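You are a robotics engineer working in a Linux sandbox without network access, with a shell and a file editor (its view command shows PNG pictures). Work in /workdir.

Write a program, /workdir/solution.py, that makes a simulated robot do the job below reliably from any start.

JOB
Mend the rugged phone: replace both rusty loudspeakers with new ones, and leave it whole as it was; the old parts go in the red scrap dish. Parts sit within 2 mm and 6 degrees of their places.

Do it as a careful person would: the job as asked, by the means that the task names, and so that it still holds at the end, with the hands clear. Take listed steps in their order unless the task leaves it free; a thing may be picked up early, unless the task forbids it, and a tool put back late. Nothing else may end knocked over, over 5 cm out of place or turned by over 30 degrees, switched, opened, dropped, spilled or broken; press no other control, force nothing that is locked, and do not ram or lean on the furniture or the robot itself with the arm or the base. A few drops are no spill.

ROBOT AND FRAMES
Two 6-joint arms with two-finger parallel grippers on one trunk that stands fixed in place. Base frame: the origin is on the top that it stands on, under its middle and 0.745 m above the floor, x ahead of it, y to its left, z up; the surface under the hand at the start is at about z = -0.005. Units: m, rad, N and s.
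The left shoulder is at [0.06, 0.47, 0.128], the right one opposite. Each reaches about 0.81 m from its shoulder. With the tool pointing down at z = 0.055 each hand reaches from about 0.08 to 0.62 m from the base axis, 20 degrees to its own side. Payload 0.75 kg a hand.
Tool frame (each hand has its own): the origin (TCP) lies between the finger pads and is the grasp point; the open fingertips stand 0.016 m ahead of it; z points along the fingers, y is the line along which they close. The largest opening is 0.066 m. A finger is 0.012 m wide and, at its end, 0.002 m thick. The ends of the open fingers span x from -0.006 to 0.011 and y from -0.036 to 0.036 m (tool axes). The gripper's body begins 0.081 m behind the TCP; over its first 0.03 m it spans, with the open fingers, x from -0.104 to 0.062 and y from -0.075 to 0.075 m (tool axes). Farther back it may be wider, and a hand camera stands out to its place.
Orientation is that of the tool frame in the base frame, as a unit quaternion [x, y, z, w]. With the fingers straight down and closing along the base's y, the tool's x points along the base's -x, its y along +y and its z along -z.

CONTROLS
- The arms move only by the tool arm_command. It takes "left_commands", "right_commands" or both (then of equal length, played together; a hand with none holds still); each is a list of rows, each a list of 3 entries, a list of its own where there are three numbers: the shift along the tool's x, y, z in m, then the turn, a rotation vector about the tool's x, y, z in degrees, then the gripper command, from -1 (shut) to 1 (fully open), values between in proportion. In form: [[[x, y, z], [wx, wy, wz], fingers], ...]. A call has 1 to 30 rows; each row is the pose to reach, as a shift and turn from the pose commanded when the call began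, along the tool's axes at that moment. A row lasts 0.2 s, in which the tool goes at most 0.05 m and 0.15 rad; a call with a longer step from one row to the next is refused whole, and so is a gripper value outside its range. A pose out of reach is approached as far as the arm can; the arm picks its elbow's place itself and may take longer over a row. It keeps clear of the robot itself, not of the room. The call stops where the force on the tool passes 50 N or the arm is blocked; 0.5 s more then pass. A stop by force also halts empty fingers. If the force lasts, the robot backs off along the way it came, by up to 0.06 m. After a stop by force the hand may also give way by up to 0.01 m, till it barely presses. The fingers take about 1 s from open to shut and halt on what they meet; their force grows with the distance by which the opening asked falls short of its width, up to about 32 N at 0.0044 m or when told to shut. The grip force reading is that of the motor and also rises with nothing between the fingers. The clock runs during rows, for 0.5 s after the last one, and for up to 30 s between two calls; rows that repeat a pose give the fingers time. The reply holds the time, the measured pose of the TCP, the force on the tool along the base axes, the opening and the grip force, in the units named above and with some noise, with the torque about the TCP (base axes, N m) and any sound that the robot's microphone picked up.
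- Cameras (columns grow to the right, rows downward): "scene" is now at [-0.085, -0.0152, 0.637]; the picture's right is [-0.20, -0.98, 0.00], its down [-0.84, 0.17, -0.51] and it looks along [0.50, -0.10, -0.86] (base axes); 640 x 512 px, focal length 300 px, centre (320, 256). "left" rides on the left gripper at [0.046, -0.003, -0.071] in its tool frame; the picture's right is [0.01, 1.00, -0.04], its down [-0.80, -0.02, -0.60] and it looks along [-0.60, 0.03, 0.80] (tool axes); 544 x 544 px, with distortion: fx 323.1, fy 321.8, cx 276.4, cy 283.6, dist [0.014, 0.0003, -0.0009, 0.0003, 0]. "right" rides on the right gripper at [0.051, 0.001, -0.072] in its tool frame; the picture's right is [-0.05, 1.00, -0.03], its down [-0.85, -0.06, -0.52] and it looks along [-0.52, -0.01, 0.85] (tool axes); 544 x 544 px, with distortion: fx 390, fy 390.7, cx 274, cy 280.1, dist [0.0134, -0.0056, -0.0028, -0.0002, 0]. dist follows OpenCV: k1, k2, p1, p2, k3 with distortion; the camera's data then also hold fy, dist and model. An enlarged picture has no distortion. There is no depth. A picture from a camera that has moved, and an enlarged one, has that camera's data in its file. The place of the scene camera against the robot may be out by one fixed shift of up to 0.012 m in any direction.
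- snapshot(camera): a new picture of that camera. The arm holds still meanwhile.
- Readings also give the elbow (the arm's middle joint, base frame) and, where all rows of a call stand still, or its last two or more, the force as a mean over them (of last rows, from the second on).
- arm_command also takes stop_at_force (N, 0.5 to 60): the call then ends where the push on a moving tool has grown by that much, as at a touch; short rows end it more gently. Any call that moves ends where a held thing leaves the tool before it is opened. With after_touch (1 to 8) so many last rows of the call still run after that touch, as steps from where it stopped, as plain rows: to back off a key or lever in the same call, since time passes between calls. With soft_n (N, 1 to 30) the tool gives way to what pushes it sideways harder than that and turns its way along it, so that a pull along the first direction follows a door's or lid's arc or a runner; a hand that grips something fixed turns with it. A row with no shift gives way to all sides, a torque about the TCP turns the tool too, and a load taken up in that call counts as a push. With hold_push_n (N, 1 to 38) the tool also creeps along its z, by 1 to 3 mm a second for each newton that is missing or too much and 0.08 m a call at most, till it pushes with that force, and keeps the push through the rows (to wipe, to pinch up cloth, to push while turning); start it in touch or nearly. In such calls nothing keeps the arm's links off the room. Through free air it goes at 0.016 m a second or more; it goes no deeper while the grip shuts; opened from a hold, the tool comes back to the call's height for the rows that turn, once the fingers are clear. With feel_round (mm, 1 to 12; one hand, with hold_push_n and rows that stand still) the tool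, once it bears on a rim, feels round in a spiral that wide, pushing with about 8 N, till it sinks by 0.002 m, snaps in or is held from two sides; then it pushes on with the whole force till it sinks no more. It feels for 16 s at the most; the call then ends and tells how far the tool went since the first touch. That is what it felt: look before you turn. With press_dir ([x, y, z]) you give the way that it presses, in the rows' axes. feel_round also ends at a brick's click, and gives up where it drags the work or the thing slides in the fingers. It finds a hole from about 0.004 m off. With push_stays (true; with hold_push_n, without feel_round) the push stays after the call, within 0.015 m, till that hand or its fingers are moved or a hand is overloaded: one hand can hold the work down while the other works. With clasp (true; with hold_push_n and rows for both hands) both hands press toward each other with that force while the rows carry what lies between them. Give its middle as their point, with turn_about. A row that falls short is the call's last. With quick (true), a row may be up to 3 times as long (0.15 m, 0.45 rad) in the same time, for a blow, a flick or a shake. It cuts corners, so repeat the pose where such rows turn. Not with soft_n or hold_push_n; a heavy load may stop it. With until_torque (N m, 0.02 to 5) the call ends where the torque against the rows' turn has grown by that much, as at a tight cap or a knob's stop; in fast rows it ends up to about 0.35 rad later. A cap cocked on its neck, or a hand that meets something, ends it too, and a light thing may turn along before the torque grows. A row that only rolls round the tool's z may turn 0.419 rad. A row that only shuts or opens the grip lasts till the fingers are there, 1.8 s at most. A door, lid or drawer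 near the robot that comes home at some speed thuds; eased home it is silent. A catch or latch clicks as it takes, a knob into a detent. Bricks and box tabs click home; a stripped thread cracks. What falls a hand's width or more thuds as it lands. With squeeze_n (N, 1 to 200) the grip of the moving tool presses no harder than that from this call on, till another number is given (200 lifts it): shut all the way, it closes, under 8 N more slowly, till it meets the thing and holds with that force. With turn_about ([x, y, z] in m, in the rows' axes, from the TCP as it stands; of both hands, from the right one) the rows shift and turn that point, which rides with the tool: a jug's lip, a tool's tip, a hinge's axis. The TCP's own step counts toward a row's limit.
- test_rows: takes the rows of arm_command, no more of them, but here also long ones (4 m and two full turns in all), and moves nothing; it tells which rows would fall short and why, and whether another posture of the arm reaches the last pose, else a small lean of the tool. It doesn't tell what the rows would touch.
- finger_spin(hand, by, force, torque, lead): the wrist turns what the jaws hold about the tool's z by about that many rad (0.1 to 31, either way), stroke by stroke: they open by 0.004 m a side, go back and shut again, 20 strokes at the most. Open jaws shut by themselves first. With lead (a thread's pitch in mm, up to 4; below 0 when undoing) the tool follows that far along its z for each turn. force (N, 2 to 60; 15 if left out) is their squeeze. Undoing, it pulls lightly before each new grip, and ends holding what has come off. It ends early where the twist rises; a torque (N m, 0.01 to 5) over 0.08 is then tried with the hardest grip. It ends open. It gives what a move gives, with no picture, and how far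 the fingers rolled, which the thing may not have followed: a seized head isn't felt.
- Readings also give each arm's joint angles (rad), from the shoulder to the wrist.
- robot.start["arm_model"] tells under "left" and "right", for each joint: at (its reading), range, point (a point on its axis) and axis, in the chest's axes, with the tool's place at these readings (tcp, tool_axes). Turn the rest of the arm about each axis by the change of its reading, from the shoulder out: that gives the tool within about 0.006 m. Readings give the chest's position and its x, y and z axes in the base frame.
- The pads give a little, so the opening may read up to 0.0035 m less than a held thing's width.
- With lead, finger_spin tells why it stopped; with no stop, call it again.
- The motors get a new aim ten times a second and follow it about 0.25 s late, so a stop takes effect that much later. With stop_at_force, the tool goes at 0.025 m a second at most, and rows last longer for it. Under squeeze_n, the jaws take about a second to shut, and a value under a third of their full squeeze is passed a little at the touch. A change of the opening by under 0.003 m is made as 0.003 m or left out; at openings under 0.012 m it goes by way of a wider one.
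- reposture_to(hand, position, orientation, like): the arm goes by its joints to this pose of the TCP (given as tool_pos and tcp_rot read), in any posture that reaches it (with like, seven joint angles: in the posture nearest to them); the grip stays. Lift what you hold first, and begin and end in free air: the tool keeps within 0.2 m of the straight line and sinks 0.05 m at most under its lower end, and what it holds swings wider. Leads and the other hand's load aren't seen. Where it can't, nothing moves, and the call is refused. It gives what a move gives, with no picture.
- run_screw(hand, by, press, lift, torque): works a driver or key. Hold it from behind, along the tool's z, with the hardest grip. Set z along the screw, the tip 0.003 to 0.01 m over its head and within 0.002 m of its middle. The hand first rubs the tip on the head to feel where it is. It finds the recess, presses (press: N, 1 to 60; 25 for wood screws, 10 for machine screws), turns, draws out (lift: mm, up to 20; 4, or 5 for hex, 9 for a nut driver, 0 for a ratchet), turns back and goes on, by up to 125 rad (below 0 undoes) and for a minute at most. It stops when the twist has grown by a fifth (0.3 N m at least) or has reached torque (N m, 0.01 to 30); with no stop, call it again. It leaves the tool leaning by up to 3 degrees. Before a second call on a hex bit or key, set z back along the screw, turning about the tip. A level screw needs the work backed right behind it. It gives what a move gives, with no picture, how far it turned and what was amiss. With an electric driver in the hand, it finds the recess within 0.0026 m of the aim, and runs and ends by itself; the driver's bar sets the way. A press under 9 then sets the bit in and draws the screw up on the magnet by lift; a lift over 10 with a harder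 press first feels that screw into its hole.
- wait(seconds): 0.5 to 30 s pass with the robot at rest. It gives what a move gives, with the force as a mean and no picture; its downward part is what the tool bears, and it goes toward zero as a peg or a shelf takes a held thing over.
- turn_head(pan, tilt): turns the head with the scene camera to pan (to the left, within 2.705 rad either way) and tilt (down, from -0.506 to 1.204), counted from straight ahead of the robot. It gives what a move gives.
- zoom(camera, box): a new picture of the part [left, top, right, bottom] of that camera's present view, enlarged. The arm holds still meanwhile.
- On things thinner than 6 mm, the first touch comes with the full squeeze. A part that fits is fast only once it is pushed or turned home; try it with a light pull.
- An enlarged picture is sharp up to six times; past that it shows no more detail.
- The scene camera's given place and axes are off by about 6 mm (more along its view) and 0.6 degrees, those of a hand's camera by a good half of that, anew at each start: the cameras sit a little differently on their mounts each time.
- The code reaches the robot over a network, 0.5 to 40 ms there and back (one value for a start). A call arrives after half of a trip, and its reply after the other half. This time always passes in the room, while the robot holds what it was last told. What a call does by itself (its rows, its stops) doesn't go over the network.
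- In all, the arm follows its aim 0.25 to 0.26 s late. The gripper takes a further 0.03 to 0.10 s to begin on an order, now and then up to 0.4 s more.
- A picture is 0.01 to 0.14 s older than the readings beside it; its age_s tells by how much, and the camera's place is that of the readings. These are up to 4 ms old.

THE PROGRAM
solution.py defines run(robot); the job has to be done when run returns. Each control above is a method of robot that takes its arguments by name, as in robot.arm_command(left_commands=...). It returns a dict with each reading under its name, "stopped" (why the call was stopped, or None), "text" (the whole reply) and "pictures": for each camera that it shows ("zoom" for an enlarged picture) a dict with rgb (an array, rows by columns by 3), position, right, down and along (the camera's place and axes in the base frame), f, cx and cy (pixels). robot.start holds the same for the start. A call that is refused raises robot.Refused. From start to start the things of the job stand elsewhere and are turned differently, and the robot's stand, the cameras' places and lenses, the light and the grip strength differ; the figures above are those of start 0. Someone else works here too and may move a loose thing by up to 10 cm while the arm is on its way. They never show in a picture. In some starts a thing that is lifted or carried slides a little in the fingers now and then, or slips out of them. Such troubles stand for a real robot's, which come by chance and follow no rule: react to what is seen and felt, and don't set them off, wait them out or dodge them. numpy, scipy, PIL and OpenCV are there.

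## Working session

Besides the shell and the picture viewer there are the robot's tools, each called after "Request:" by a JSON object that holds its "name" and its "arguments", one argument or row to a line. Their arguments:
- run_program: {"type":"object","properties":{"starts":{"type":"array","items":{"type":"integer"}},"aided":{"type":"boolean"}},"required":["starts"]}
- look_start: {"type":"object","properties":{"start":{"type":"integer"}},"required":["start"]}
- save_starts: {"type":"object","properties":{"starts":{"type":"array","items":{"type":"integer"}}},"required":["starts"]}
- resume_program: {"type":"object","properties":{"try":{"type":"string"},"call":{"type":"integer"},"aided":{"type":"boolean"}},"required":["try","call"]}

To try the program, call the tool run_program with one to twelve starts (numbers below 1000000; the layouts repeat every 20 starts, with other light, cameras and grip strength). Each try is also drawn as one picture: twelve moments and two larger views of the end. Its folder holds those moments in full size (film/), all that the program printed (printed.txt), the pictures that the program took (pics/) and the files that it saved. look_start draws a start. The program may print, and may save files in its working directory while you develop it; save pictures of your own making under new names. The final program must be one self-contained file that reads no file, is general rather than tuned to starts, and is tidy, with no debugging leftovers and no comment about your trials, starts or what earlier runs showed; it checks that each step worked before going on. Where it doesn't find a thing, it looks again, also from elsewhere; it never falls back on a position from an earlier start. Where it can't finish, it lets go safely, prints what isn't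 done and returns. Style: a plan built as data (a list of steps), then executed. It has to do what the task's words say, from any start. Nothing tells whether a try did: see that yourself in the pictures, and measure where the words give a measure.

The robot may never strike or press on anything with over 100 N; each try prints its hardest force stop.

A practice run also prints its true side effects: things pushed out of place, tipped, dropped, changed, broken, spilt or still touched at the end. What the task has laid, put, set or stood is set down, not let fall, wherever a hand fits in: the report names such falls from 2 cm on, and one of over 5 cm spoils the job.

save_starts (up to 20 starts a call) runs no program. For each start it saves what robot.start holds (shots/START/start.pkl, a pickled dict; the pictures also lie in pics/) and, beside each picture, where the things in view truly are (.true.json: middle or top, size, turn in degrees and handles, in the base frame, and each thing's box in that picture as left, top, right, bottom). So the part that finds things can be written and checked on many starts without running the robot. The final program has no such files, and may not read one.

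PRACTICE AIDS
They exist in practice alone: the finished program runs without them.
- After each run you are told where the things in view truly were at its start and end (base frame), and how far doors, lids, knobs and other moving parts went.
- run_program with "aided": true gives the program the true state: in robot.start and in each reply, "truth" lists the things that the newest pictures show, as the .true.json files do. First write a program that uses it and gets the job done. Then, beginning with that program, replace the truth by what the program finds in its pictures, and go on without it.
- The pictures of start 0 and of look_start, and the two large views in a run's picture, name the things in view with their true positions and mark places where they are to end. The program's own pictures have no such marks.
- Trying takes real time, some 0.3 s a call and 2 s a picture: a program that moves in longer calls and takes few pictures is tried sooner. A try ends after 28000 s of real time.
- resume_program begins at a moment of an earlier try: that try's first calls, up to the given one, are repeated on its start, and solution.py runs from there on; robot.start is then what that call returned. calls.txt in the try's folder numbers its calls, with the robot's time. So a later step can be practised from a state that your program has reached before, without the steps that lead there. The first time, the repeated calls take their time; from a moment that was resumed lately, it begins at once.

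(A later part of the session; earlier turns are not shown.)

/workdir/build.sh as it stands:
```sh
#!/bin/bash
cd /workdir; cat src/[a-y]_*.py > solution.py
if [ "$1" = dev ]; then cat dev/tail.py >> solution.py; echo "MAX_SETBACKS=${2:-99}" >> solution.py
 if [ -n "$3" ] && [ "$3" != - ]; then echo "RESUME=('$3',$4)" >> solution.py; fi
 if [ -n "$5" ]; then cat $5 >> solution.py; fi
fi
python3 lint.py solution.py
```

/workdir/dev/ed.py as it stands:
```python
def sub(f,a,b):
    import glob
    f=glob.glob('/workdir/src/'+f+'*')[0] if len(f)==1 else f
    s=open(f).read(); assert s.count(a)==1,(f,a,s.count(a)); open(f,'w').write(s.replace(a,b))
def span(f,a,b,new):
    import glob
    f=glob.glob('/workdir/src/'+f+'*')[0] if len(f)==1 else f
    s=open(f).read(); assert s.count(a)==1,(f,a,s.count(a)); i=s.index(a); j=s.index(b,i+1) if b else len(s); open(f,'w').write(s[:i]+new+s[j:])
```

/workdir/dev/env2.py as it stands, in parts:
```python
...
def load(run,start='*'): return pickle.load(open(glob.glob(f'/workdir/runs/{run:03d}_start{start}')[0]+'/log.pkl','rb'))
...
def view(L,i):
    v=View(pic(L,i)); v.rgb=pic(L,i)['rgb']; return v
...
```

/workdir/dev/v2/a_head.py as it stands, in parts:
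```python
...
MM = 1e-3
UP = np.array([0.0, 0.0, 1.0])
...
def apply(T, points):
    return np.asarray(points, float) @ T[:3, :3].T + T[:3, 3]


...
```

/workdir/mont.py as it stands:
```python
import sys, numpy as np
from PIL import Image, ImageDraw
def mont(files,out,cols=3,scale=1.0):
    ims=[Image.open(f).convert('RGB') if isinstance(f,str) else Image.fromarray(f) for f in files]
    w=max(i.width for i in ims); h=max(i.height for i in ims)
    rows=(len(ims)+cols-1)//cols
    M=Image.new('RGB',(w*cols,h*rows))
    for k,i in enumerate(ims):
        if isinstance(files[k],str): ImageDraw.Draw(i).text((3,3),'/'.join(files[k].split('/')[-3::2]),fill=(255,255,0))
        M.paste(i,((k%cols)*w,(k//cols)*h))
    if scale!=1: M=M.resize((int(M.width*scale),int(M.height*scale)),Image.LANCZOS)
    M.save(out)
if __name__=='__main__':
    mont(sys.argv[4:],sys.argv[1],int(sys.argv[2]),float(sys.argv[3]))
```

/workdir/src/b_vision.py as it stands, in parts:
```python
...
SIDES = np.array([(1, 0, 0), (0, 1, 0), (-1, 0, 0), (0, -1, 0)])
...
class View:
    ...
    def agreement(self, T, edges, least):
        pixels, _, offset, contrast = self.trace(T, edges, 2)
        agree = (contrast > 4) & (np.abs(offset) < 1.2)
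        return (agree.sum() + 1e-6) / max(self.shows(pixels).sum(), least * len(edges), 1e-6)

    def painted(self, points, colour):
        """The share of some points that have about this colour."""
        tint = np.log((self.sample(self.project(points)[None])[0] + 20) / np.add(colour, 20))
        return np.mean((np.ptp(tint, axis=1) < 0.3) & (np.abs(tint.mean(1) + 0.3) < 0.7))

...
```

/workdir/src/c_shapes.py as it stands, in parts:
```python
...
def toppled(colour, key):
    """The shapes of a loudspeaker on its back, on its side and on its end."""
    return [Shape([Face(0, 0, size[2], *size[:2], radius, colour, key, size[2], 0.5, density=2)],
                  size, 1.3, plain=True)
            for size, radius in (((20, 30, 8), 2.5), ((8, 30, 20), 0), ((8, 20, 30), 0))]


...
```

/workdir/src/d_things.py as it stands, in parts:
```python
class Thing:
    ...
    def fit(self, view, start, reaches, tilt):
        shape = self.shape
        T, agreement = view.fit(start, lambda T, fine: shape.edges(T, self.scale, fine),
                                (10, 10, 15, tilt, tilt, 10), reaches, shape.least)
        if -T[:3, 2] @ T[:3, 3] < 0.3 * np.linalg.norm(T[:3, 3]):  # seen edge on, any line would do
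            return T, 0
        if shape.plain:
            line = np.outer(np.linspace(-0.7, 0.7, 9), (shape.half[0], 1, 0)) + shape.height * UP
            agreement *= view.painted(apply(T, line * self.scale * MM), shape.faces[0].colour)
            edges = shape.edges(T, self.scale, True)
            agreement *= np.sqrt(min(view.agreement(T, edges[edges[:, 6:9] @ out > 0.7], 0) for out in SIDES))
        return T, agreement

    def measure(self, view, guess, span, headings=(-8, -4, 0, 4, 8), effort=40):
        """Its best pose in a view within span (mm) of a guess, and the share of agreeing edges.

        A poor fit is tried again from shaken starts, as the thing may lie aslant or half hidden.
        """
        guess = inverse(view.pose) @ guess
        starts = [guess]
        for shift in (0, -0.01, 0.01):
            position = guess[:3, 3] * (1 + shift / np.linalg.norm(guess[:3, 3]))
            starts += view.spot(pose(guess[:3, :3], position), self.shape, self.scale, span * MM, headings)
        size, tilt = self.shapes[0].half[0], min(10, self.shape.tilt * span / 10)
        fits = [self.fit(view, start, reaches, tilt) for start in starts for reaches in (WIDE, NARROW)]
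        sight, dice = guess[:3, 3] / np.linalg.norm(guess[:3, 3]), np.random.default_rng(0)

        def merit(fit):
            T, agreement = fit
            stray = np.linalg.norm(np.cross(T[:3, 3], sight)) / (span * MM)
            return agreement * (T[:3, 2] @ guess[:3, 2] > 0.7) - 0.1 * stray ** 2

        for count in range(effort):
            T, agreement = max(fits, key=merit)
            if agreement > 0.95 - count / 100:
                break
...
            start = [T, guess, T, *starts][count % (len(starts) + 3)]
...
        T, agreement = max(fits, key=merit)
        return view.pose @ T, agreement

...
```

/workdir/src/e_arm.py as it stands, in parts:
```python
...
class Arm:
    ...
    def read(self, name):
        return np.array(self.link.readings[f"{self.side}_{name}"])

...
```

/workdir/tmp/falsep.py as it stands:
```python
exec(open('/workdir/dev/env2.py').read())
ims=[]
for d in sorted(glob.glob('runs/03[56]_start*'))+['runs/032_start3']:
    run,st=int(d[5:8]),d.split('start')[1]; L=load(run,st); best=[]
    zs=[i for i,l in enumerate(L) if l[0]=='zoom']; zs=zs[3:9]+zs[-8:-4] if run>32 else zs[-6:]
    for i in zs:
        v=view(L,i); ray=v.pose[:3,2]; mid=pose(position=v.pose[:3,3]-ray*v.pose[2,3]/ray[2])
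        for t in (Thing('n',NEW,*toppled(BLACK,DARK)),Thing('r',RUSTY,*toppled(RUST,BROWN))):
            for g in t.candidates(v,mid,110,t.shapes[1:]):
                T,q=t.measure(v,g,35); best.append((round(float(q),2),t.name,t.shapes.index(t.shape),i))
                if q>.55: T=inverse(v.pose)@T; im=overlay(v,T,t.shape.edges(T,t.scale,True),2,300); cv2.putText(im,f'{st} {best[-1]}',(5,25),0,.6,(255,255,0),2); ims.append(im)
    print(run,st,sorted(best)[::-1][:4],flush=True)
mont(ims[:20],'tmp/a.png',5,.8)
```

View /workdir/tmp/a.png

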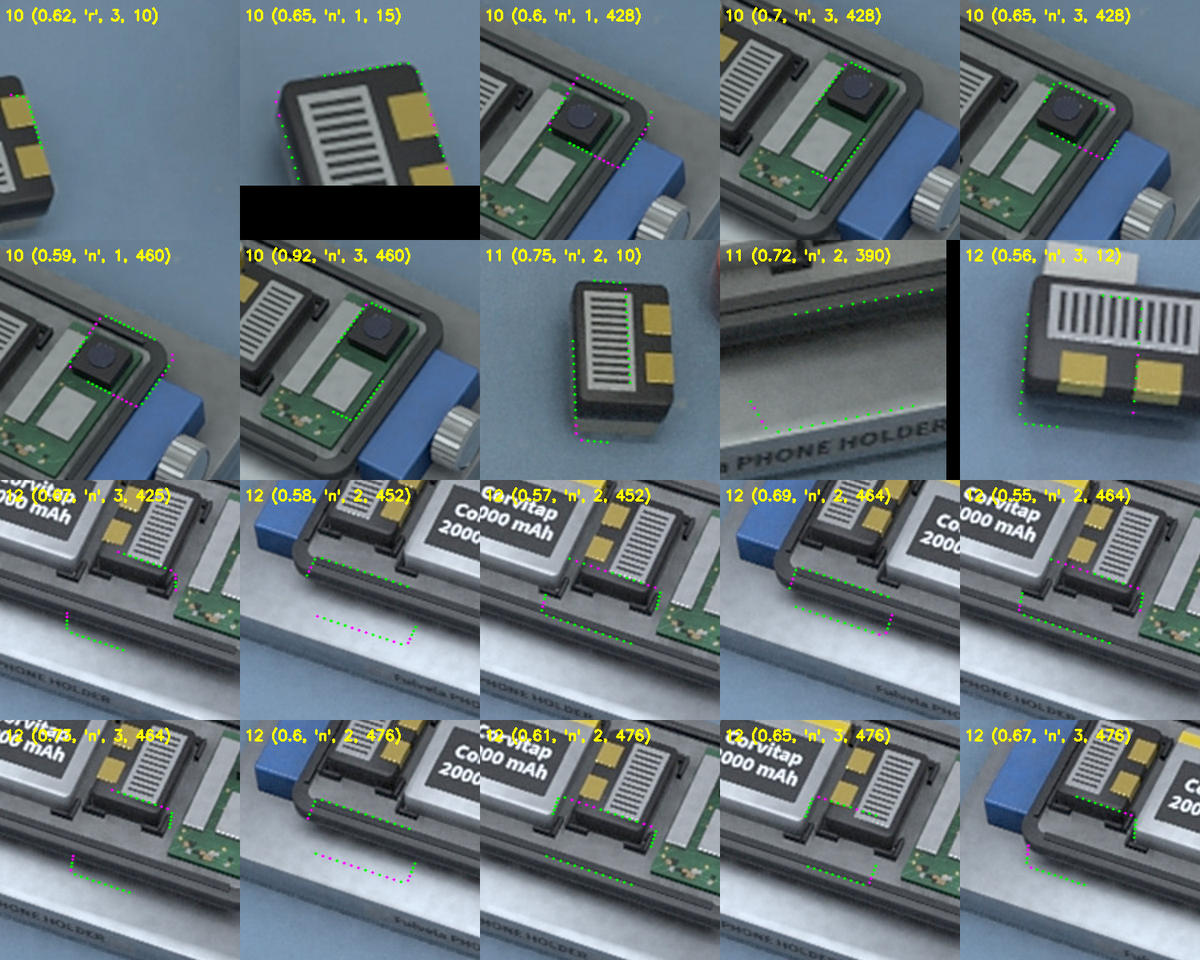

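```bash
cd /workdir && python3 - <<'E'
exec(open('dev/ed.py').read())
sub('b','(np.abs(tint.mean(1) + 0.3) < 0.7)','(np.abs(tint.mean(1) + 0.4) < 0.6)')
span('d','        if shape.plain:','    def measure','''        return T, agreement * (self.likely(view, T) if shape.plain else 1)

    def likely(self, view, T):
        """How well a plain shape has its colour on top and all round, and an edge at each side."""
        shape, unit = self.shape, self.scale * MM
        edges, colour = shape.edges(T, self.scale, True), shape.faces[0].colour
        top = (np.outer(np.linspace(-0.7, 0.7, 9), (shape.half[0], 1, 0)) + shape.height * UP) * unit
        ring = 0.9 * edges[:, :3] + 0.1 * shape.height / 2 * UP * unit
        sides = [view.agreement(T, edges[edges[:, 6:9] @ out > 0.7], 0) for out in SIDES]
        return (view.painted(apply(T, top), colour) * min(1, 1.2 * view.painted(apply(T, ring), colour))
                * np.sqrt(min(sides)))

''')
sub('c','on its back, on its side and on its end','on its back and on its side')
sub('c',', ((8, 20, 30), 0))]',')]')
E
./build.sh dev 6; python3 - <<'E'
exec(open('/workdir/dev/env2.py').read())
L=load(32,3); print([i for i,l in enumerate(L) if l[0]=='zoom'])
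E
sed -i "s/zs=zs\[3:9\]+zs\[-8:-4\] if run>32 else zs\[-6:\]/zs=zs[3:9:2]+zs[-8:-4:2] if run>32 else [z for z in zs if z>128][:12]/; s/if q>.55/if q>.5/" tmp/falsep.py; time timeout 560 python3 tmp/falsep.py
```

```text
[7, 8, 9, 10, 11, 12, 13, 14, 15, 17, 53, 54, 56, 57, 58, 59, 93, 94, 95, 96, 133, 134, 135, 136, 137, 138, 139, 140, 141, 142, 143, 144, 145, 146, 147, 149, 150, 151, 152, 153, 154, 155, 156, 157, 158, 159, 160, 161, 162, 163, 165, 166, 167, 168, 169, 170, 171, 172, 173, 174, 175, 176, 177, 178, 180, 181, 182, 183, 184, 185, 186, 187, 188, 189, 190, 191, 192, 193, 194]
35 10 [(0.6, 'n', 1, 428)]
35 11 []
35 12 [(0.5, 'n', 2, 464)]
35 6 []
35 7 [(0.53, 'n', 2, 14), (0.52, 'n', 2, 423), (0.51, 'n', 2, 443)]
35 8 [(0.76, 'n', 2, 378), (0.6, 'n', 1, 378)]
35 9 []
36 10 [(0.59, 'n', 1, 352)]
36 12 []
36 13 []
36 16 []
36 6 []
36 7 [(0.65, 'n', 2, 12)]
32 3 [(0.99, 'r', 1, 136), (0.75, 'r', 1, 134), (0.67, 'r', 1, 138), (0.66, 'r', 1, 140)]
real	2m25.030s
user	2m25.022s
sys	0m0.121s
```

View /workdir/tmp/a.png

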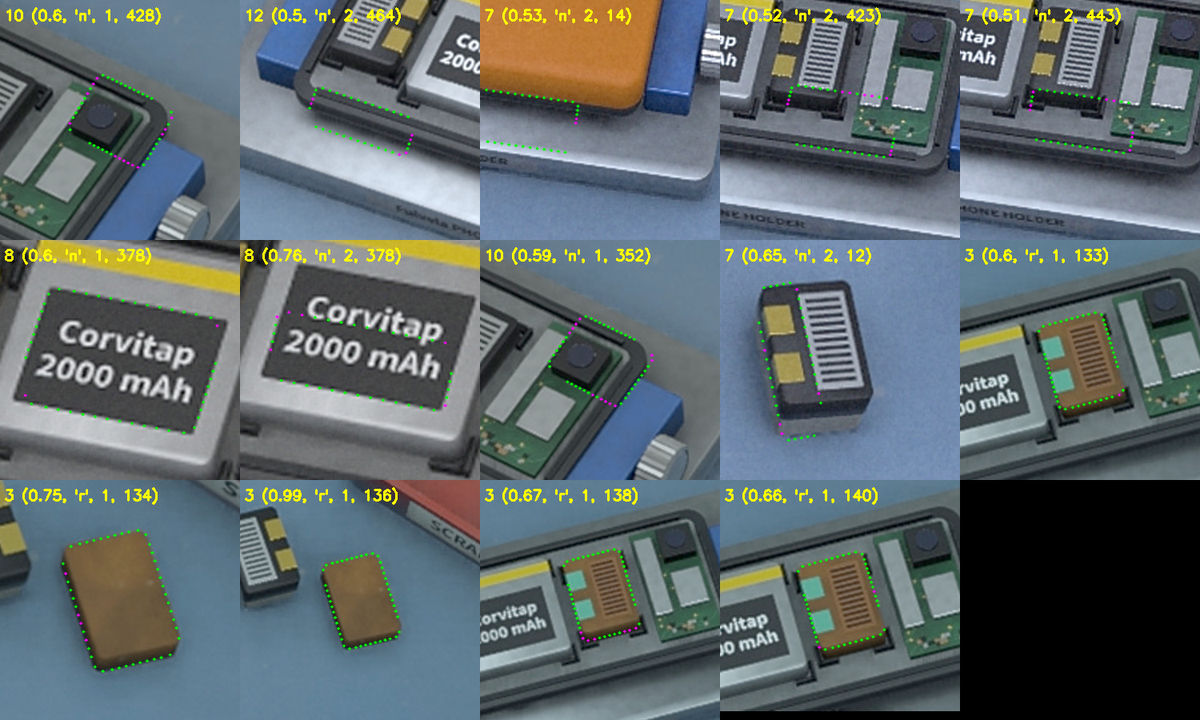

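```bash
cd /workdir && ls && cat build.sh && wc -l src/*
```

```text
build.sh
dev
lint.py
lm.py
mont.py
mv.py
ov.py
pics
plot.py
runs
rv.py
shots
solution.py
src
start0
tmp
tr
#!/bin/bash
cd /workdir; cat src/[a-y]_*.py > solution.py
if [ "$1" = dev ]; then cat dev/tail.py >> solution.py; echo "MAX_SETBACKS=${2:-99}" >> solution.py
 if [ -n "$3" ] && [ "$3" != - ]; then echo "RESUME=('$3',$4)" >> solution.py; fi
 if [ -n "$5" ]; then cat $5 >> solution.py; fi
fi
python3 lint.py solution.py
   77 src/a_head.py
  225 src/b_vision.py
   49 src/c_shapes.py
  100 src/d_things.py
  390 src/e_arm.py
   65 src/f_scene.py
  484 src/g_job.py
 1390 total
```

```bash
cd /workdir && cat src/a_head.py src/b_vision.py
```

```text
"""Replace both rusty loudspeakers of the rugged phone.

The scene camera finds the things; the hand cameras then measure each thing
against the fingertips, because the arms' own readings are off by millimetres.
A part that no single arm can carry all the way is laid down where the other
arm can take it.  Poses are 4x4 matrices in metres; the shapes, and places on
them, are given in millimetres at nominal size, and their angles in degrees.
"""
from collections import namedtuple
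from itertools import product

import cv2
import numpy as np
from scipy.spatial.transform import Rotation


class Setback(Exception):
    """Something was not as expected; the step may be tried again."""


# ------------------------------------------------------------------ geometry

MM = 1e-3
UP = np.array([0.0, 0.0, 1.0])


def pose(rotation=np.eye(3), position=(0, 0, 0)):
    matrix = np.eye(4)
    matrix[:3, :3], matrix[:3, 3] = rotation, position
    return matrix


def inverse(T):
    return pose(T[:3, :3].T, -T[:3, :3].T @ T[:3, 3])


def apply(T, points):
    return np.asarray(points, float) @ T[:3, :3].T + T[:3, 3]


def turn(vector):
    return cv2.Rodrigues(np.asarray(vector, float))[0]


def turn_vector(rotation):
    return Rotation.from_matrix(rotation).as_rotvec()


def nudge(x=0, y=0, z=0, about_x=0, about_y=0, about_z=0):
    """The pose for a shift in millimetres and a rotation vector in degrees."""
    return pose(turn(np.radians([about_x, about_y, about_z])), np.array([x, y, z]) * MM)


def difference(A, B):
    """The nudge that leads from pose A to pose B."""
    D = inverse(A) @ B
    return np.r_[D[:3, 3] / MM, np.degrees(turn_vector(D[:3, :3]))]


def raised(T, millimetres):
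    return nudge(z=millimetres) @ T


def levelled(T):
    return pose(turn(UP * np.arctan2(T[1, 0], T[0, 0])), T[:3, 3])


def distance(A, B):
    """The level distance between two poses."""
    return np.linalg.norm(A[:2, 3] - B[:2, 3])


def stance(heading=0, lean=0, roll=0):
    """Fingers down, closing across the heading, the wrist leaning back from it."""
    return nudge(about_z=heading) @ nudge(about_y=180 - lean) @ nudge(about_z=roll)


# -------------------------------------------------------------------- vision
# An edge is a row of a point, its tangent, its outward direction and a key:
# the mix of red, green and blue that is greater inside the edge than outside.

DARK, LIGHT = (-1, -1, -1), (1, 1, 1)
RED, GREEN, BLUE, YELLOW = (2, -1, -1), (-1, 2, 0), (-1, 0, 1), (1, 1, -2)
WARM, BROWN, NOT_RED = (1, 0, -1), (0, 1, -1), (-1, 0, 0)
SIDES = np.array([(1, 0, 0), (0, 1, 0), (-1, 0, 0), (0, -1, 0)])
SURE = 0.7  # the share of agreeing edges from which a thing counts as seen
WIDE, NARROW = (14, 10, 7, 5, 3, 2, 2), (5, 4, 3, 2, 2)  # pixels searched in the rounds of a fit


def straight(start, end, outward, key, count):
    """Edges spread along a straight line, short of its ends."""
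    start, along = np.array(start, float), np.subtract(end, start)
    points = start + (np.arange(count)[:, None] + 0.8) / (count + 0.6) * along
    return np.c_[points, np.tile(np.r_[along / np.linalg.norm(along), outward, key], (count, 1))]


class View:
    """A picture with its camera; poses given to it are in the camera's frame."""

    def __init__(self, picture):
        self.image = cv2.GaussianBlur(np.asarray(picture["rgb"], np.float32), (0, 0), 0.7)
        axes = np.column_stack([picture["right"], picture["down"], picture["along"]])
        self.pose = pose(turn(turn_vector(axes)), picture["position"])
        self.focal = np.array([picture["f"], picture.get("fy", picture["f"])])
        self.centre = np.array([picture["cx"], picture["cy"]]) - 0.5
        self.distortion = picture.get("dist", np.zeros(5))
        self.clear = np.zeros(self.image.shape[:2], np.uint8)
        self.clear[4:-4, 4:-4] = 1

    def project(self, points):
        depth = np.maximum(points[..., 2], MM)
        x, y = points[..., 0] / depth, points[..., 1] / depth
        k1, k2, p1, p2, k3 = self.distortion
        r2 = np.minimum(x * x + y * y, 2.5)
        gain = 1 + r2 * (k1 + r2 * (k2 + r2 * k3))
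        bent = [x * gain + 2 * p1 * x * y + p2 * (r2 + 2 * x * x),
                y * gain + 2 * p2 * x * y + p1 * (r2 + 2 * y * y)]
        return np.stack(bent, -1) * self.focal + self.centre

    def sample(self, pixels):
        return cv2.remap(self.image, pixels.astype(np.float32), None, cv2.INTER_LINEAR,
                         borderMode=cv2.BORDER_REPLICATE)

    def shows(self, pixels):
        index = np.clip(pixels + 0.5, 0, np.array(self.clear.shape[::-1]) - 1).astype(int)
        return self.clear[index[..., 1], index[..., 0]] > 0

    def hide(self, corners):
        """Leave out what a convex body covers; its corners are in the base frame."""
        pixels = self.project(apply(inverse(self.pose), corners))
        hull = cv2.convexHull(np.round(pixels).astype(np.int32))
        cv2.fillConvexPoly(self.clear, hull, 0)
        cv2.polylines(self.clear, [hull], True, 0, 7)

    def plan(self, T, half, cell):
        """The plane z = 0 of T as seen from above, and where the picture shows it."""
        x, y = np.meshgrid(*(np.arange(-n, n + 1) * cell for n in half))
        pixels = self.project(apply(T, np.stack([x, y, 0 * x], -1)))
        return self.sample(pixels), self.shows(pixels)

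    def trace(self, T, edges, reach):
        """For each edge: its pixel, its normal, how far off it is found, and its contrast."""
        pixels, ahead, outside = (self.project(apply(T, edges[:, :3] + 1e-4 * step))
                                  for step in (0, edges[:, 3:6], edges[:, 6:9]))
        along = (ahead - pixels) / (np.linalg.norm(ahead - pixels, axis=1)[:, None] + 1e-12)
        normal = along[:, ::-1] * [1, -1]
        normal *= np.where((normal * (outside - pixels)).sum(1) < 0, -1, 1)[:, None]
        steps = np.arange(-reach - 2, reach + 2.1, 0.5)
        probe = pixels[:, None] + steps[:, None] * normal[:, None]
        colours = sum(self.sample(probe + side * along[:, None]) for side in (-1.2, 0, 1.2)) / 3
        keys = edges[:, 9:] / np.linalg.norm(edges[:, 9:], axis=1)[:, None]
        profile = (colours * keys[:, None]).sum(-1)
        fall, steps = profile[:, :-4] - profile[:, 4:], steps[3:-3]
        before, middle, after = fall[:, :-2], fall[:, 1:-1], fall[:, 2:]
        peaks = np.where((middle >= before) & (middle > after), middle, 0)
        best = np.arange(len(edges)), (peaks * np.exp(-0.5 * (steps / reach) ** 2)).argmax(1)
        bend = np.minimum(before[best] - 2 * middle[best] + after[best], -1e-6)
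        offset = steps[best[1]] + np.clip(0.25 * (before[best] - after[best]) / bend, -0.5, 0.5)
        return pixels, normal, offset, peaks[best] * self.shows(pixels)

    def fit(self, guess, edges_at, doubt, reaches, least=0.5):
        """Refine a pose on the edges in the picture; also give the share of them that agree.

        The doubt tells how far the guess may be off, as a nudge.  Hidden edges do not
        count against the fit as long as the least share of all edges shows.
        """
        T, trust = guess, 1 / np.square(doubt)
        for reach in reaches:
            edges = edges_at(T, reach < 3)
            pixels, normal, offset, contrast = self.trace(T, edges, reach)
            slopes = np.array([((self.project(apply(T @ nudge(*step), edges[:, :3])) - pixels)
                                * normal).sum(1) / 0.01 for step in 0.01 * np.eye(6)]).T
            change, drift, found = np.zeros(6), difference(guess, T), contrast > 4
            for width in np.geomspace(reach, max(reach / 6, 0.4), 8):
                weighted = slopes.T * found / (1 + ((slopes @ change - offset) / width) ** 2)
                change = np.linalg.solve(weighted @ slopes + np.diag(trust),
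                                         weighted @ offset - trust * drift)
            T = T @ nudge(*change)
        return T, np.mean([self.agreement(T, edges_at(T, fine), least) for fine in (False, True)])

    def agreement(self, T, edges, least):
        pixels, _, offset, contrast = self.trace(T, edges, 2)
        agree = (contrast > 4) & (np.abs(offset) < 1.2)
        return (agree.sum() + 1e-6) / max(self.shows(pixels).sum(), least * len(edges), 1e-6)

    def painted(self, points, colour):
        """The share of some points that have about this colour."""
        tint = np.log((self.sample(self.project(points)[None])[0] + 20) / np.add(colour, 20))
        return np.mean((np.ptp(tint, axis=1) < 0.3) & (np.abs(tint.mean(1) + 0.4) < 0.6))

    def spot(self, guess, shape, scale, span, headings, count=1):
        """Match a shape's likeness round a guess; give its poses at the best places."""
        cell, matches = shape.cell * scale * MM, []
        for heading in headings:
            T = guess @ nudge(about_z=heading)
            likeness = shape.likeness(inverse(T)[:3, 3] / (scale * MM))
            room = int(span / cell)
            half = np.array(likeness.shape[1::-1]) // 2 + room
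            plan, shown = self.plan(T @ nudge(z=shape.height * scale), half, cell)
            if not shown.any():
                continue
            plan[~shown] = plan[shown].mean(0)
            mix = np.float32(shape.faces[0].key if shape.plain else np.eye(3))
            scores = cv2.matchTemplate(cv2.GaussianBlur(plan, (0, 0), 0.8) @ mix, likeness @ mix,
                                       cv2.TM_CCOEFF_NORMED)
            for _ in range(count):
                _, score, _, place = cv2.minMaxLoc(scores)
                matches.append((score, T @ nudge(*np.subtract(place, room) * cell / MM)))
                cv2.circle(scores, place, int(shape.half[0] / shape.cell), -1, -1)
        best = []
        for score, T in sorted(matches, key=lambda match: -match[0]):
            if score > 0.2 and all(np.hypot(*difference(T, other)[:2]) > shape.half[0] for other in best):
                best.append(T)
        return best[:count]


class Face(namedtuple("Face", "x y z length width radius colour key wall chamfer near fine wraps density",
                      defaults=(None, 0, 0, "foot", False, False, 1))):
    """A level rectangle with round corners; with a wall it is the top of a block.

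    near: which edge stands out on a wall that faces the camera ("foot", "crease" or None).
    fine: it repeats closely, so it only serves to sharpen a fit.
    wraps: it goes on round the corner at its +x side, and has no edge there.
    density: how closely its edges are probed.
    """

    def rim(self):
        """The edges all round the face, in millimetres."""
        centre, inner = np.array(self[:3], float), np.array([self.length, self.width, 0]) / 2
        inner[:2] -= self.radius
        key, edges = self.key or DARK, []
        for out in SIDES[int(self.wraps):]:
            along = np.cross(UP, out)
            middle, half = centre + out * (inner + self.radius), along * inner
            count = max(1, int(self.density * np.linalg.norm(half) ** 0.7))
            edges.append(straight(middle - half, middle + half, out, key, count))
            for angle in np.radians([20, 70] if self.radius > 2 else []):
                ray = out * np.cos(angle) + along * np.sin(angle)
                edges.append([np.r_[centre + (out + along) * inner + self.radius * ray,
                                    np.cross(UP, ray), ray, key]])
        return np.vstack(edges)

    def corners(self):
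        return np.array([(self.x + i * self.length / 2, self.y + j * self.width / 2, self.z - drop)
                         for i, j, drop in product((-1, 1), (-1, 1), (0, self.wall))])

    def covers(self, points, eye):
        """Which of the points this block hides from the eye."""
        hidden = np.zeros(len(points), bool)
        for z in (self.z, self.z - self.wall / 2):
            share = (z - points[:, 2:]) / (eye[2] - points[:, 2:])
            crossing = np.abs((points + share * (eye - points))[:, :2] - (self.x, self.y))
            hidden |= ((crossing < (self.length / 2 + 0.5, self.width / 2 + 0.5)).all(1)
                       & (points[:, 2] < z - 2))
        return hidden


class Shape:
    """A thing as faces from the bottom up, with its origin in the middle of its foot."""

    def __init__(self, faces, size, cell, least=0.7, tilt=13, margin=3, plain=False):
        self.faces, self.rims = faces, [face.rim() for face in faces]
        self.least = least  # the share of its edges that must show
        self.tilt = tilt  # the doubt in its tilt, in degrees for each centimetre of doubt in its place
        self.plain = plain  # it is known only by its outline and its colour
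        self.cell, self.margin = cell, margin  # of its likeness, in millimetres and in cells
        self.half, self.height = np.array(size[:2]) / 2, size[2]
        self.block = Face(0, 0, size[2], size[0], size[1], 0, None, wall=size[2]).corners()

    def edges(self, T, scale, fine):
        """The edges that show when the thing stands at T before the camera, in metres."""
        eye, parts = inverse(T)[:3, 3] / (scale * MM), []
        for face, rim in zip(self.faces, self.rims):
            if face.key is None or (face.fine and not fine):
                continue
            profile = ((face.chamfer, 0), (0, face.chamfer), (0, face.wall))
            points = np.array([rim[:, :3] - inset * rim[:, 6:9] - drop * UP for inset, drop in profile])
            sight = np.arctan2(((points - eye) * rim[:, 6:9]).sum(-1), eye[2] - points[..., 2])
            facing = sight.argmax(0) == 2
            crease = facing & (sight[2] - sight[1] > 0.015) & (face.near == "crease")
            shown = ~facing | crease | (face.near == "foot")
            points = np.where(crease[:, None], points[:2].mean(0), points[sight.argmax(0), range(len(rim))])
            for block in self.faces:
                if block.wall and block is not face:
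                    shown &= ~block.covers(points, eye)
            keys = np.where(crease[:, None], LIGHT, face.key)
            parts.append(np.c_[points * scale * MM, rim[:, 3:9], keys][shown])
        return np.vstack(parts)

    def likeness(self, eye):
        """A small painting of the thing, as the eye sees it in the plane of its top."""
        half, fine = (self.half / self.cell - 0.5).astype(int) + self.margin, 4
        canvas = np.full((*(2 * half[::-1] + 1) * fine, 3), (100, 115, 135), np.uint8)
        for face in self.faces:
            rays = face.corners() - eye
            flat = eye[:2] + rays[:, :2] * (self.height - eye[2]) / rays[:, 2:]
            cells = ((flat / self.cell + half + 0.5) * fine).astype(np.int32)
            cv2.fillConvexPoly(canvas, cv2.convexHull(cells), face.colour)
        small = cv2.resize(canvas, None, fx=1 / fine, fy=1 / fine, interpolation=cv2.INTER_AREA)
        return cv2.GaussianBlur(small.astype(np.float32), (0, 0), 0.9)
```

```bash
cd /workdir && cat src/c_shapes.py src/d_things.py src/f_scene.py
```

```text
# -------------------------------------------------------------------- shapes

BLACK, STEEL, SILVER = (45, 45, 48), (125, 125, 130), (160, 160, 165)
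ORANGE, RUST = (205, 105, 35), (100, 66, 38)
SEAT_Z, JAW_X, JAW_Z = 24.5, 70.8, 23.4  # on the phone, from the middle of its holder's foot


def speaker_faces(body, body_key, grille, grille_key, pad, pad_key, slot_key):
    slots = [Face(-3, y, 8.2, 7.5, 1, 0, BLACK, slot_key, fine=True) for y in range(-10, 11, 2)]
    pads = [Face(7.2, y, 8.05, 5.7, 7.1, 0, pad, pad_key, wraps=True, density=3) for y in (-6, 6)]
    return [Face(0, 0, 8, 19.9, 29.9, 2.5, body, body_key, 7.5, 0.25, near=None),
            Face(-3, 0, 8.2, 10, 24.1, 0, grille, grille_key, density=2)] + pads + slots


def toppled(colour, key):
    """The shapes of a loudspeaker on its back and on its side."""
    return [Shape([Face(0, 0, size[2], *size[:2], radius, colour, key, size[2], 0.5, density=2)],
                  size, 1.3, plain=True)
            for size, radius in (((20, 30, 8), 2.5), ((8, 30, 20), 0))]


HOLDER = [Face(0, 0, 11.5, 176.3, 84.3, 6.8, STEEL, WARM, 12, 1, near="crease"),
          *(Face(x, 0, JAW_Z, 13.6, 39.5, 0, (45, 85, 165), BLUE, 11.6, 0.7, density=2)
            for x in (-JAW_X, JAW_X)),
          Face(83, 0, 26, 9, 16, 0, SILVER, None, 14)]
BODY = Face(0, 0, 24.8, 128, 58, 7.3, BLACK, DARK, 3, 1.1)
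INSIDE = [Face(0, 0, SEAT_Z, 120, 50, 3.5, (110, 110, 112)),
          Face(46.7, 0, 25.5, 22.8, 44.5, 0, (40, 90, 55), (-2, 2, -1)),
          Face(40, 2.5, 28.7, 5.9, 30.9, 0, SILVER, LIGHT),
          Face(51, -5, 28.5, 9.9, 13.9, 0, SILVER, LIGHT),
          Face(50, 13, 31, 12, 12, 0, BLACK, None, 5),
          Face(-47, 0, 32.5, 20, 30, 0, (95, 80, 70), None, 8),
          Face(21, 0, 32.5, 20, 30, 0, (95, 80, 70), None, 8),
          Face(-13, 0, 31.85, 38, 38, 2, SILVER, None, 7.5),
          Face(-13, 15, 31.85, 38.4, 3.8, 0, (220, 175, 30), YELLOW),
          Face(-13, -3, 31.85, 29.9, 21.9, 0, (65, 65, 68), DARK)]
BACK = [Face(0, 0, 12.1, 128.1, 57.9, 7.3, ORANGE, WARM, 12.4, 1.6),
        Face(50.1, 13, 12.1, 17.1, 17.1, 4.3, BLACK, NOT_RED)]
BARS = [Face(-53.2 + 4 * k, 0, 12.1, 1.8, 32.2, 0, (150, 75, 25), NOT_RED, fine=True) for k in range(6)]

PHONE = Shape(HOLDER + [BODY] + INSIDE, (176, 84, 30), 2.0, least=0.1, tilt=0.3)
COVER = Shape(BACK + BARS, (128, 57.9, 12.1), 2.5, least=0.3, tilt=2)
NEW = Shape(speaker_faces(BLACK, DARK, (190, 190, 195), LIGHT, (200, 160, 70), YELLOW, DARK),
            (20, 30, 8), 1.3)
RUSTY = Shape(speaker_faces(RUST, BROWN, (108, 70, 42), None, (100, 190, 150), GREEN, NOT_RED),
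              (20, 30, 8), 1.3, margin=0)
DISH = Shape([Face(0, 0, 15, 96, 96, 9.5, (165, 50, 50), RED, 15)], (96, 96, 15), 2.5, least=0.35, tilt=0.6)


class Thing:
    """What is known of one thing of the job.  Its first shape is that of it lying face up."""

    def __init__(self, name, *shapes):
        self.name, self.shapes, self.shape, self.scale = name, shapes, shapes[0], 1.0
        self.small = shapes[0].half[0] < 20
        self.pose = None  # as last measured, by whichever camera
        self.seen = None  # where the last search found it
        self.level = 0.0  # its foot over the mat, in millimetres
        self.misses = []  # the failed tries to pick it up, each as an arm and a heading

    def place(self, x=0, y=0, z=0, heading=0):
        """A place on the thing, in its own frame."""
        return nudge(*np.array([x, y, z]) * self.scale, about_z=heading)

    def grip(self, heading, lean, along=None):
        """Where the fingertips hold it.

        On a loudspeaker leaning ones keep forward, clear of the seat's brackets.
        The cover is held near its end, so that the hand camera sees past it.
        """
        x, z = (1.2 + lean / 12, self.shape.height / 2 + 0.8) if self.small else (-50, 4.5 + lean / 12)
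        return self.place(heading=heading) @ self.place(x if along is None else along, 0, z) @ stance(0, lean)

    def width(self, heading):
        return 2 * self.shape.half[0 if heading % 180 else 1] * self.scale * MM

    def corners(self, T, share=1.0):
        return apply(T, self.shape.block * share * self.scale * MM)

    def gap(self, points):
        """By how many millimetres points lie outside its outline, as it was last seen."""
        return (np.abs(apply(inverse(self.seen), points)[..., :2]) / MM - self.shape.half * self.scale).max(-1)

    def fit(self, view, start, reaches, tilt):
        shape = self.shape
        T, agreement = view.fit(start, lambda T, fine: shape.edges(T, self.scale, fine),
                                (10, 10, 15, tilt, tilt, 10), reaches, shape.least)
        if -T[:3, 2] @ T[:3, 3] < 0.3 * np.linalg.norm(T[:3, 3]):  # seen edge on, any line would do
            return T, 0
        return T, agreement * (self.likely(view, T) if shape.plain else 1)

    def likely(self, view, T):
        """How well a plain shape has its colour on top and all round, and an edge at each side."""
        shape, unit = self.shape, self.scale * MM
        edges, colour = shape.edges(T, self.scale, True), shape.faces[0].colour
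        top = (np.outer(np.linspace(-0.7, 0.7, 9), (shape.half[0], 1, 0)) + shape.height * UP) * unit
        ring = 0.9 * edges[:, :3] + 0.1 * shape.height / 2 * UP * unit
        sides = [view.agreement(T, edges[edges[:, 6:9] @ out > 0.7], 0) for out in SIDES]
        return (view.painted(apply(T, top), colour) * min(1, 1.2 * view.painted(apply(T, ring), colour))
                * np.sqrt(min(sides)))

    def measure(self, view, guess, span, headings=(-8, -4, 0, 4, 8), effort=40):
        """Its best pose in a view within span (mm) of a guess, and the share of agreeing edges.

        A poor fit is tried again from shaken starts, as the thing may lie aslant or half hidden.
        """
        guess = inverse(view.pose) @ guess
        starts = [guess]
        for shift in (0, -0.01, 0.01):
            position = guess[:3, 3] * (1 + shift / np.linalg.norm(guess[:3, 3]))
            starts += view.spot(pose(guess[:3, :3], position), self.shape, self.scale, span * MM, headings)
        size, tilt = self.shapes[0].half[0], min(10, self.shape.tilt * span / 10)
        fits = [self.fit(view, start, reaches, tilt) for start in starts for reaches in (WIDE, NARROW)]
        sight, dice = guess[:3, 3] / np.linalg.norm(guess[:3, 3]), np.random.default_rng(0)

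        def merit(fit):
            T, agreement = fit
            stray = np.linalg.norm(np.cross(T[:3, 3], sight)) / (span * MM)
            return agreement * (T[:3, 2] @ guess[:3, 2] > 0.7) - 0.1 * stray ** 2

        for count in range(effort):
            T, agreement = max(fits, key=merit)
            if agreement > 0.95 - count / 100:
                break
            shake = dice.normal(size=6) * (size / 8, size / 8, 5, 1.5 * tilt, 1.5 * tilt, 80 / size)
            start = [T, guess, T, *starts][count % (len(starts) + 3)]
            fits.append(self.fit(view, start @ nudge(*shake), WIDE, tilt))
        T, agreement = max(fits, key=merit)
        return view.pose @ T, agreement

    def recognise(self, view, guess, span, headings):
        """Like measure; a thing that was not face up is tried in each of its shapes."""
        centre, results = raised(guess, self.shape.height / 2), []
        for self.shape in self.shapes if self.shape.plain else [self.shape]:
            T, agreement = self.measure(view, raised(centre, -self.shape.height / 2), span, headings)
            results.append((agreement * T[2, 2] - 0.2 * self.shape.plain, self.shape, T, agreement))
        _, self.shape, T, agreement = max(results, key=lambda result: result[0])
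        return T, agreement

    def candidates(self, view, middle, radius, shapes):
        """Its likely poses in some shapes, turned any way, within so many millimetres of a pose."""
        for shape in shapes:
            for T in view.spot(inverse(view.pose) @ middle, shape, self.scale, radius * MM,
                               range(0, 180 if shape.plain else 360, 10), 3):
                self.shape = shape
                if self.measure(view, view.pose @ T, 8, effort=10)[1] > 0.45:
                    yield view.pose @ T


# -------------------------------------------------------------- scene camera

class Scene:
    """Finds things and free room on the bench, with the arms out of the way."""

    MIDDLE = nudge(280, 70)

    def __init__(self, link):
        self.link, self.overview = link, None
        link.call("turn_head", pan=0.05, tilt=1.1)

    def refresh(self):
        self.overview = View(self.link.call("snapshot", camera="scene")["pictures"]["scene"])

    def close_up(self, T, radius, others):
        """An enlarged view of so many millimetres round a pose, without some other things."""
        point = apply(inverse(self.overview.pose), T[:3, 3])
        size = np.array(self.overview.clear.shape[::-1])
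        half = np.minimum(radius * MM * self.overview.focal[0] / point[2] * size / size[1], size / 2)
        middle = np.clip(self.overview.project(point), half, size - half)
        box = np.r_[middle - half, middle + half].tolist()
        view = View(self.link.call("zoom", camera="scene", box=box)["pictures"]["zoom"])
        for other in others:
            view.hide(other.corners(other.seen))
        return view

    def sightings(self, thing, others):
        """Close-ups with a likely pose of a thing: where it was, ever farther off, and then toppled."""
        near = thing.shape.half[0] * 0.7 + 60
        areas = [(nudge(x, y), 130) for y, x in product((-110, 110, -330, 330), (170, 390))]
        if thing.pose is not None:
            yield self.close_up(thing.pose, near, others), levelled(thing.pose)
            areas.append((nudge(*thing.pose[:2, 3] / MM), 90))
            areas.sort(key=lambda area: distance(area[0], thing.pose))
        views = []
        for middle, radius in areas if thing.small else [(self.MIDDLE, 450)]:
            views.append((self.close_up(middle, radius, others), middle, radius))
            for guess in thing.candidates(*views[-1], thing.shapes[:1]):
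                yield self.close_up(guess, near, others), guess
        for view in views:
            for guess in thing.candidates(*view, thing.shapes[1:]):
                yield self.close_up(guess, near, others), guess

    def ground(self, T, level):
        """Slide a pose along the line of sight to a height; also give the ratio of distances."""
        eye = self.overview.pose[:3, 3]
        ratio = (level * MM - eye[2]) / (T[2, 3] - eye[2])
        return levelled(pose(T[:3, :3], eye + ratio * (T[:3, 3] - eye))), ratio

    def room(self, things):
        """A function that tells for points how many millimetres of plain top lie round them."""
        cell, half = 2.5, np.array([110, 240])
        plan, shown = self.overview.plan(inverse(self.overview.pose) @ self.MIDDLE, half, cell * MM)
        shade = np.log(cv2.GaussianBlur(plan, (0, 0), 1) + 20)
        steps = np.linalg.norm(np.gradient(shade, axis=(0, 1)), axis=(0, 3))
        plain = (shown & (steps < 0.05) & (plan.max(2) > 0.5 * np.median(plan))).astype(np.uint8)
        cells = lambda points: np.round(apply(inverse(self.MIDDLE), points)[..., :2] / MM / cell
                                        + half).astype(np.int32)
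        for thing in things:
            cv2.fillConvexPoly(plain, cv2.convexHull(cells(thing.corners(thing.seen))), 0)
        plain[[0, -1]] = plain[:, [0, -1]] = 0
        clearance = cv2.distanceTransform(plain, cv2.DIST_L2, 5).T * cell
        return lambda points: clearance[tuple(np.clip(cells(points), 0, 2 * half).T)]
```

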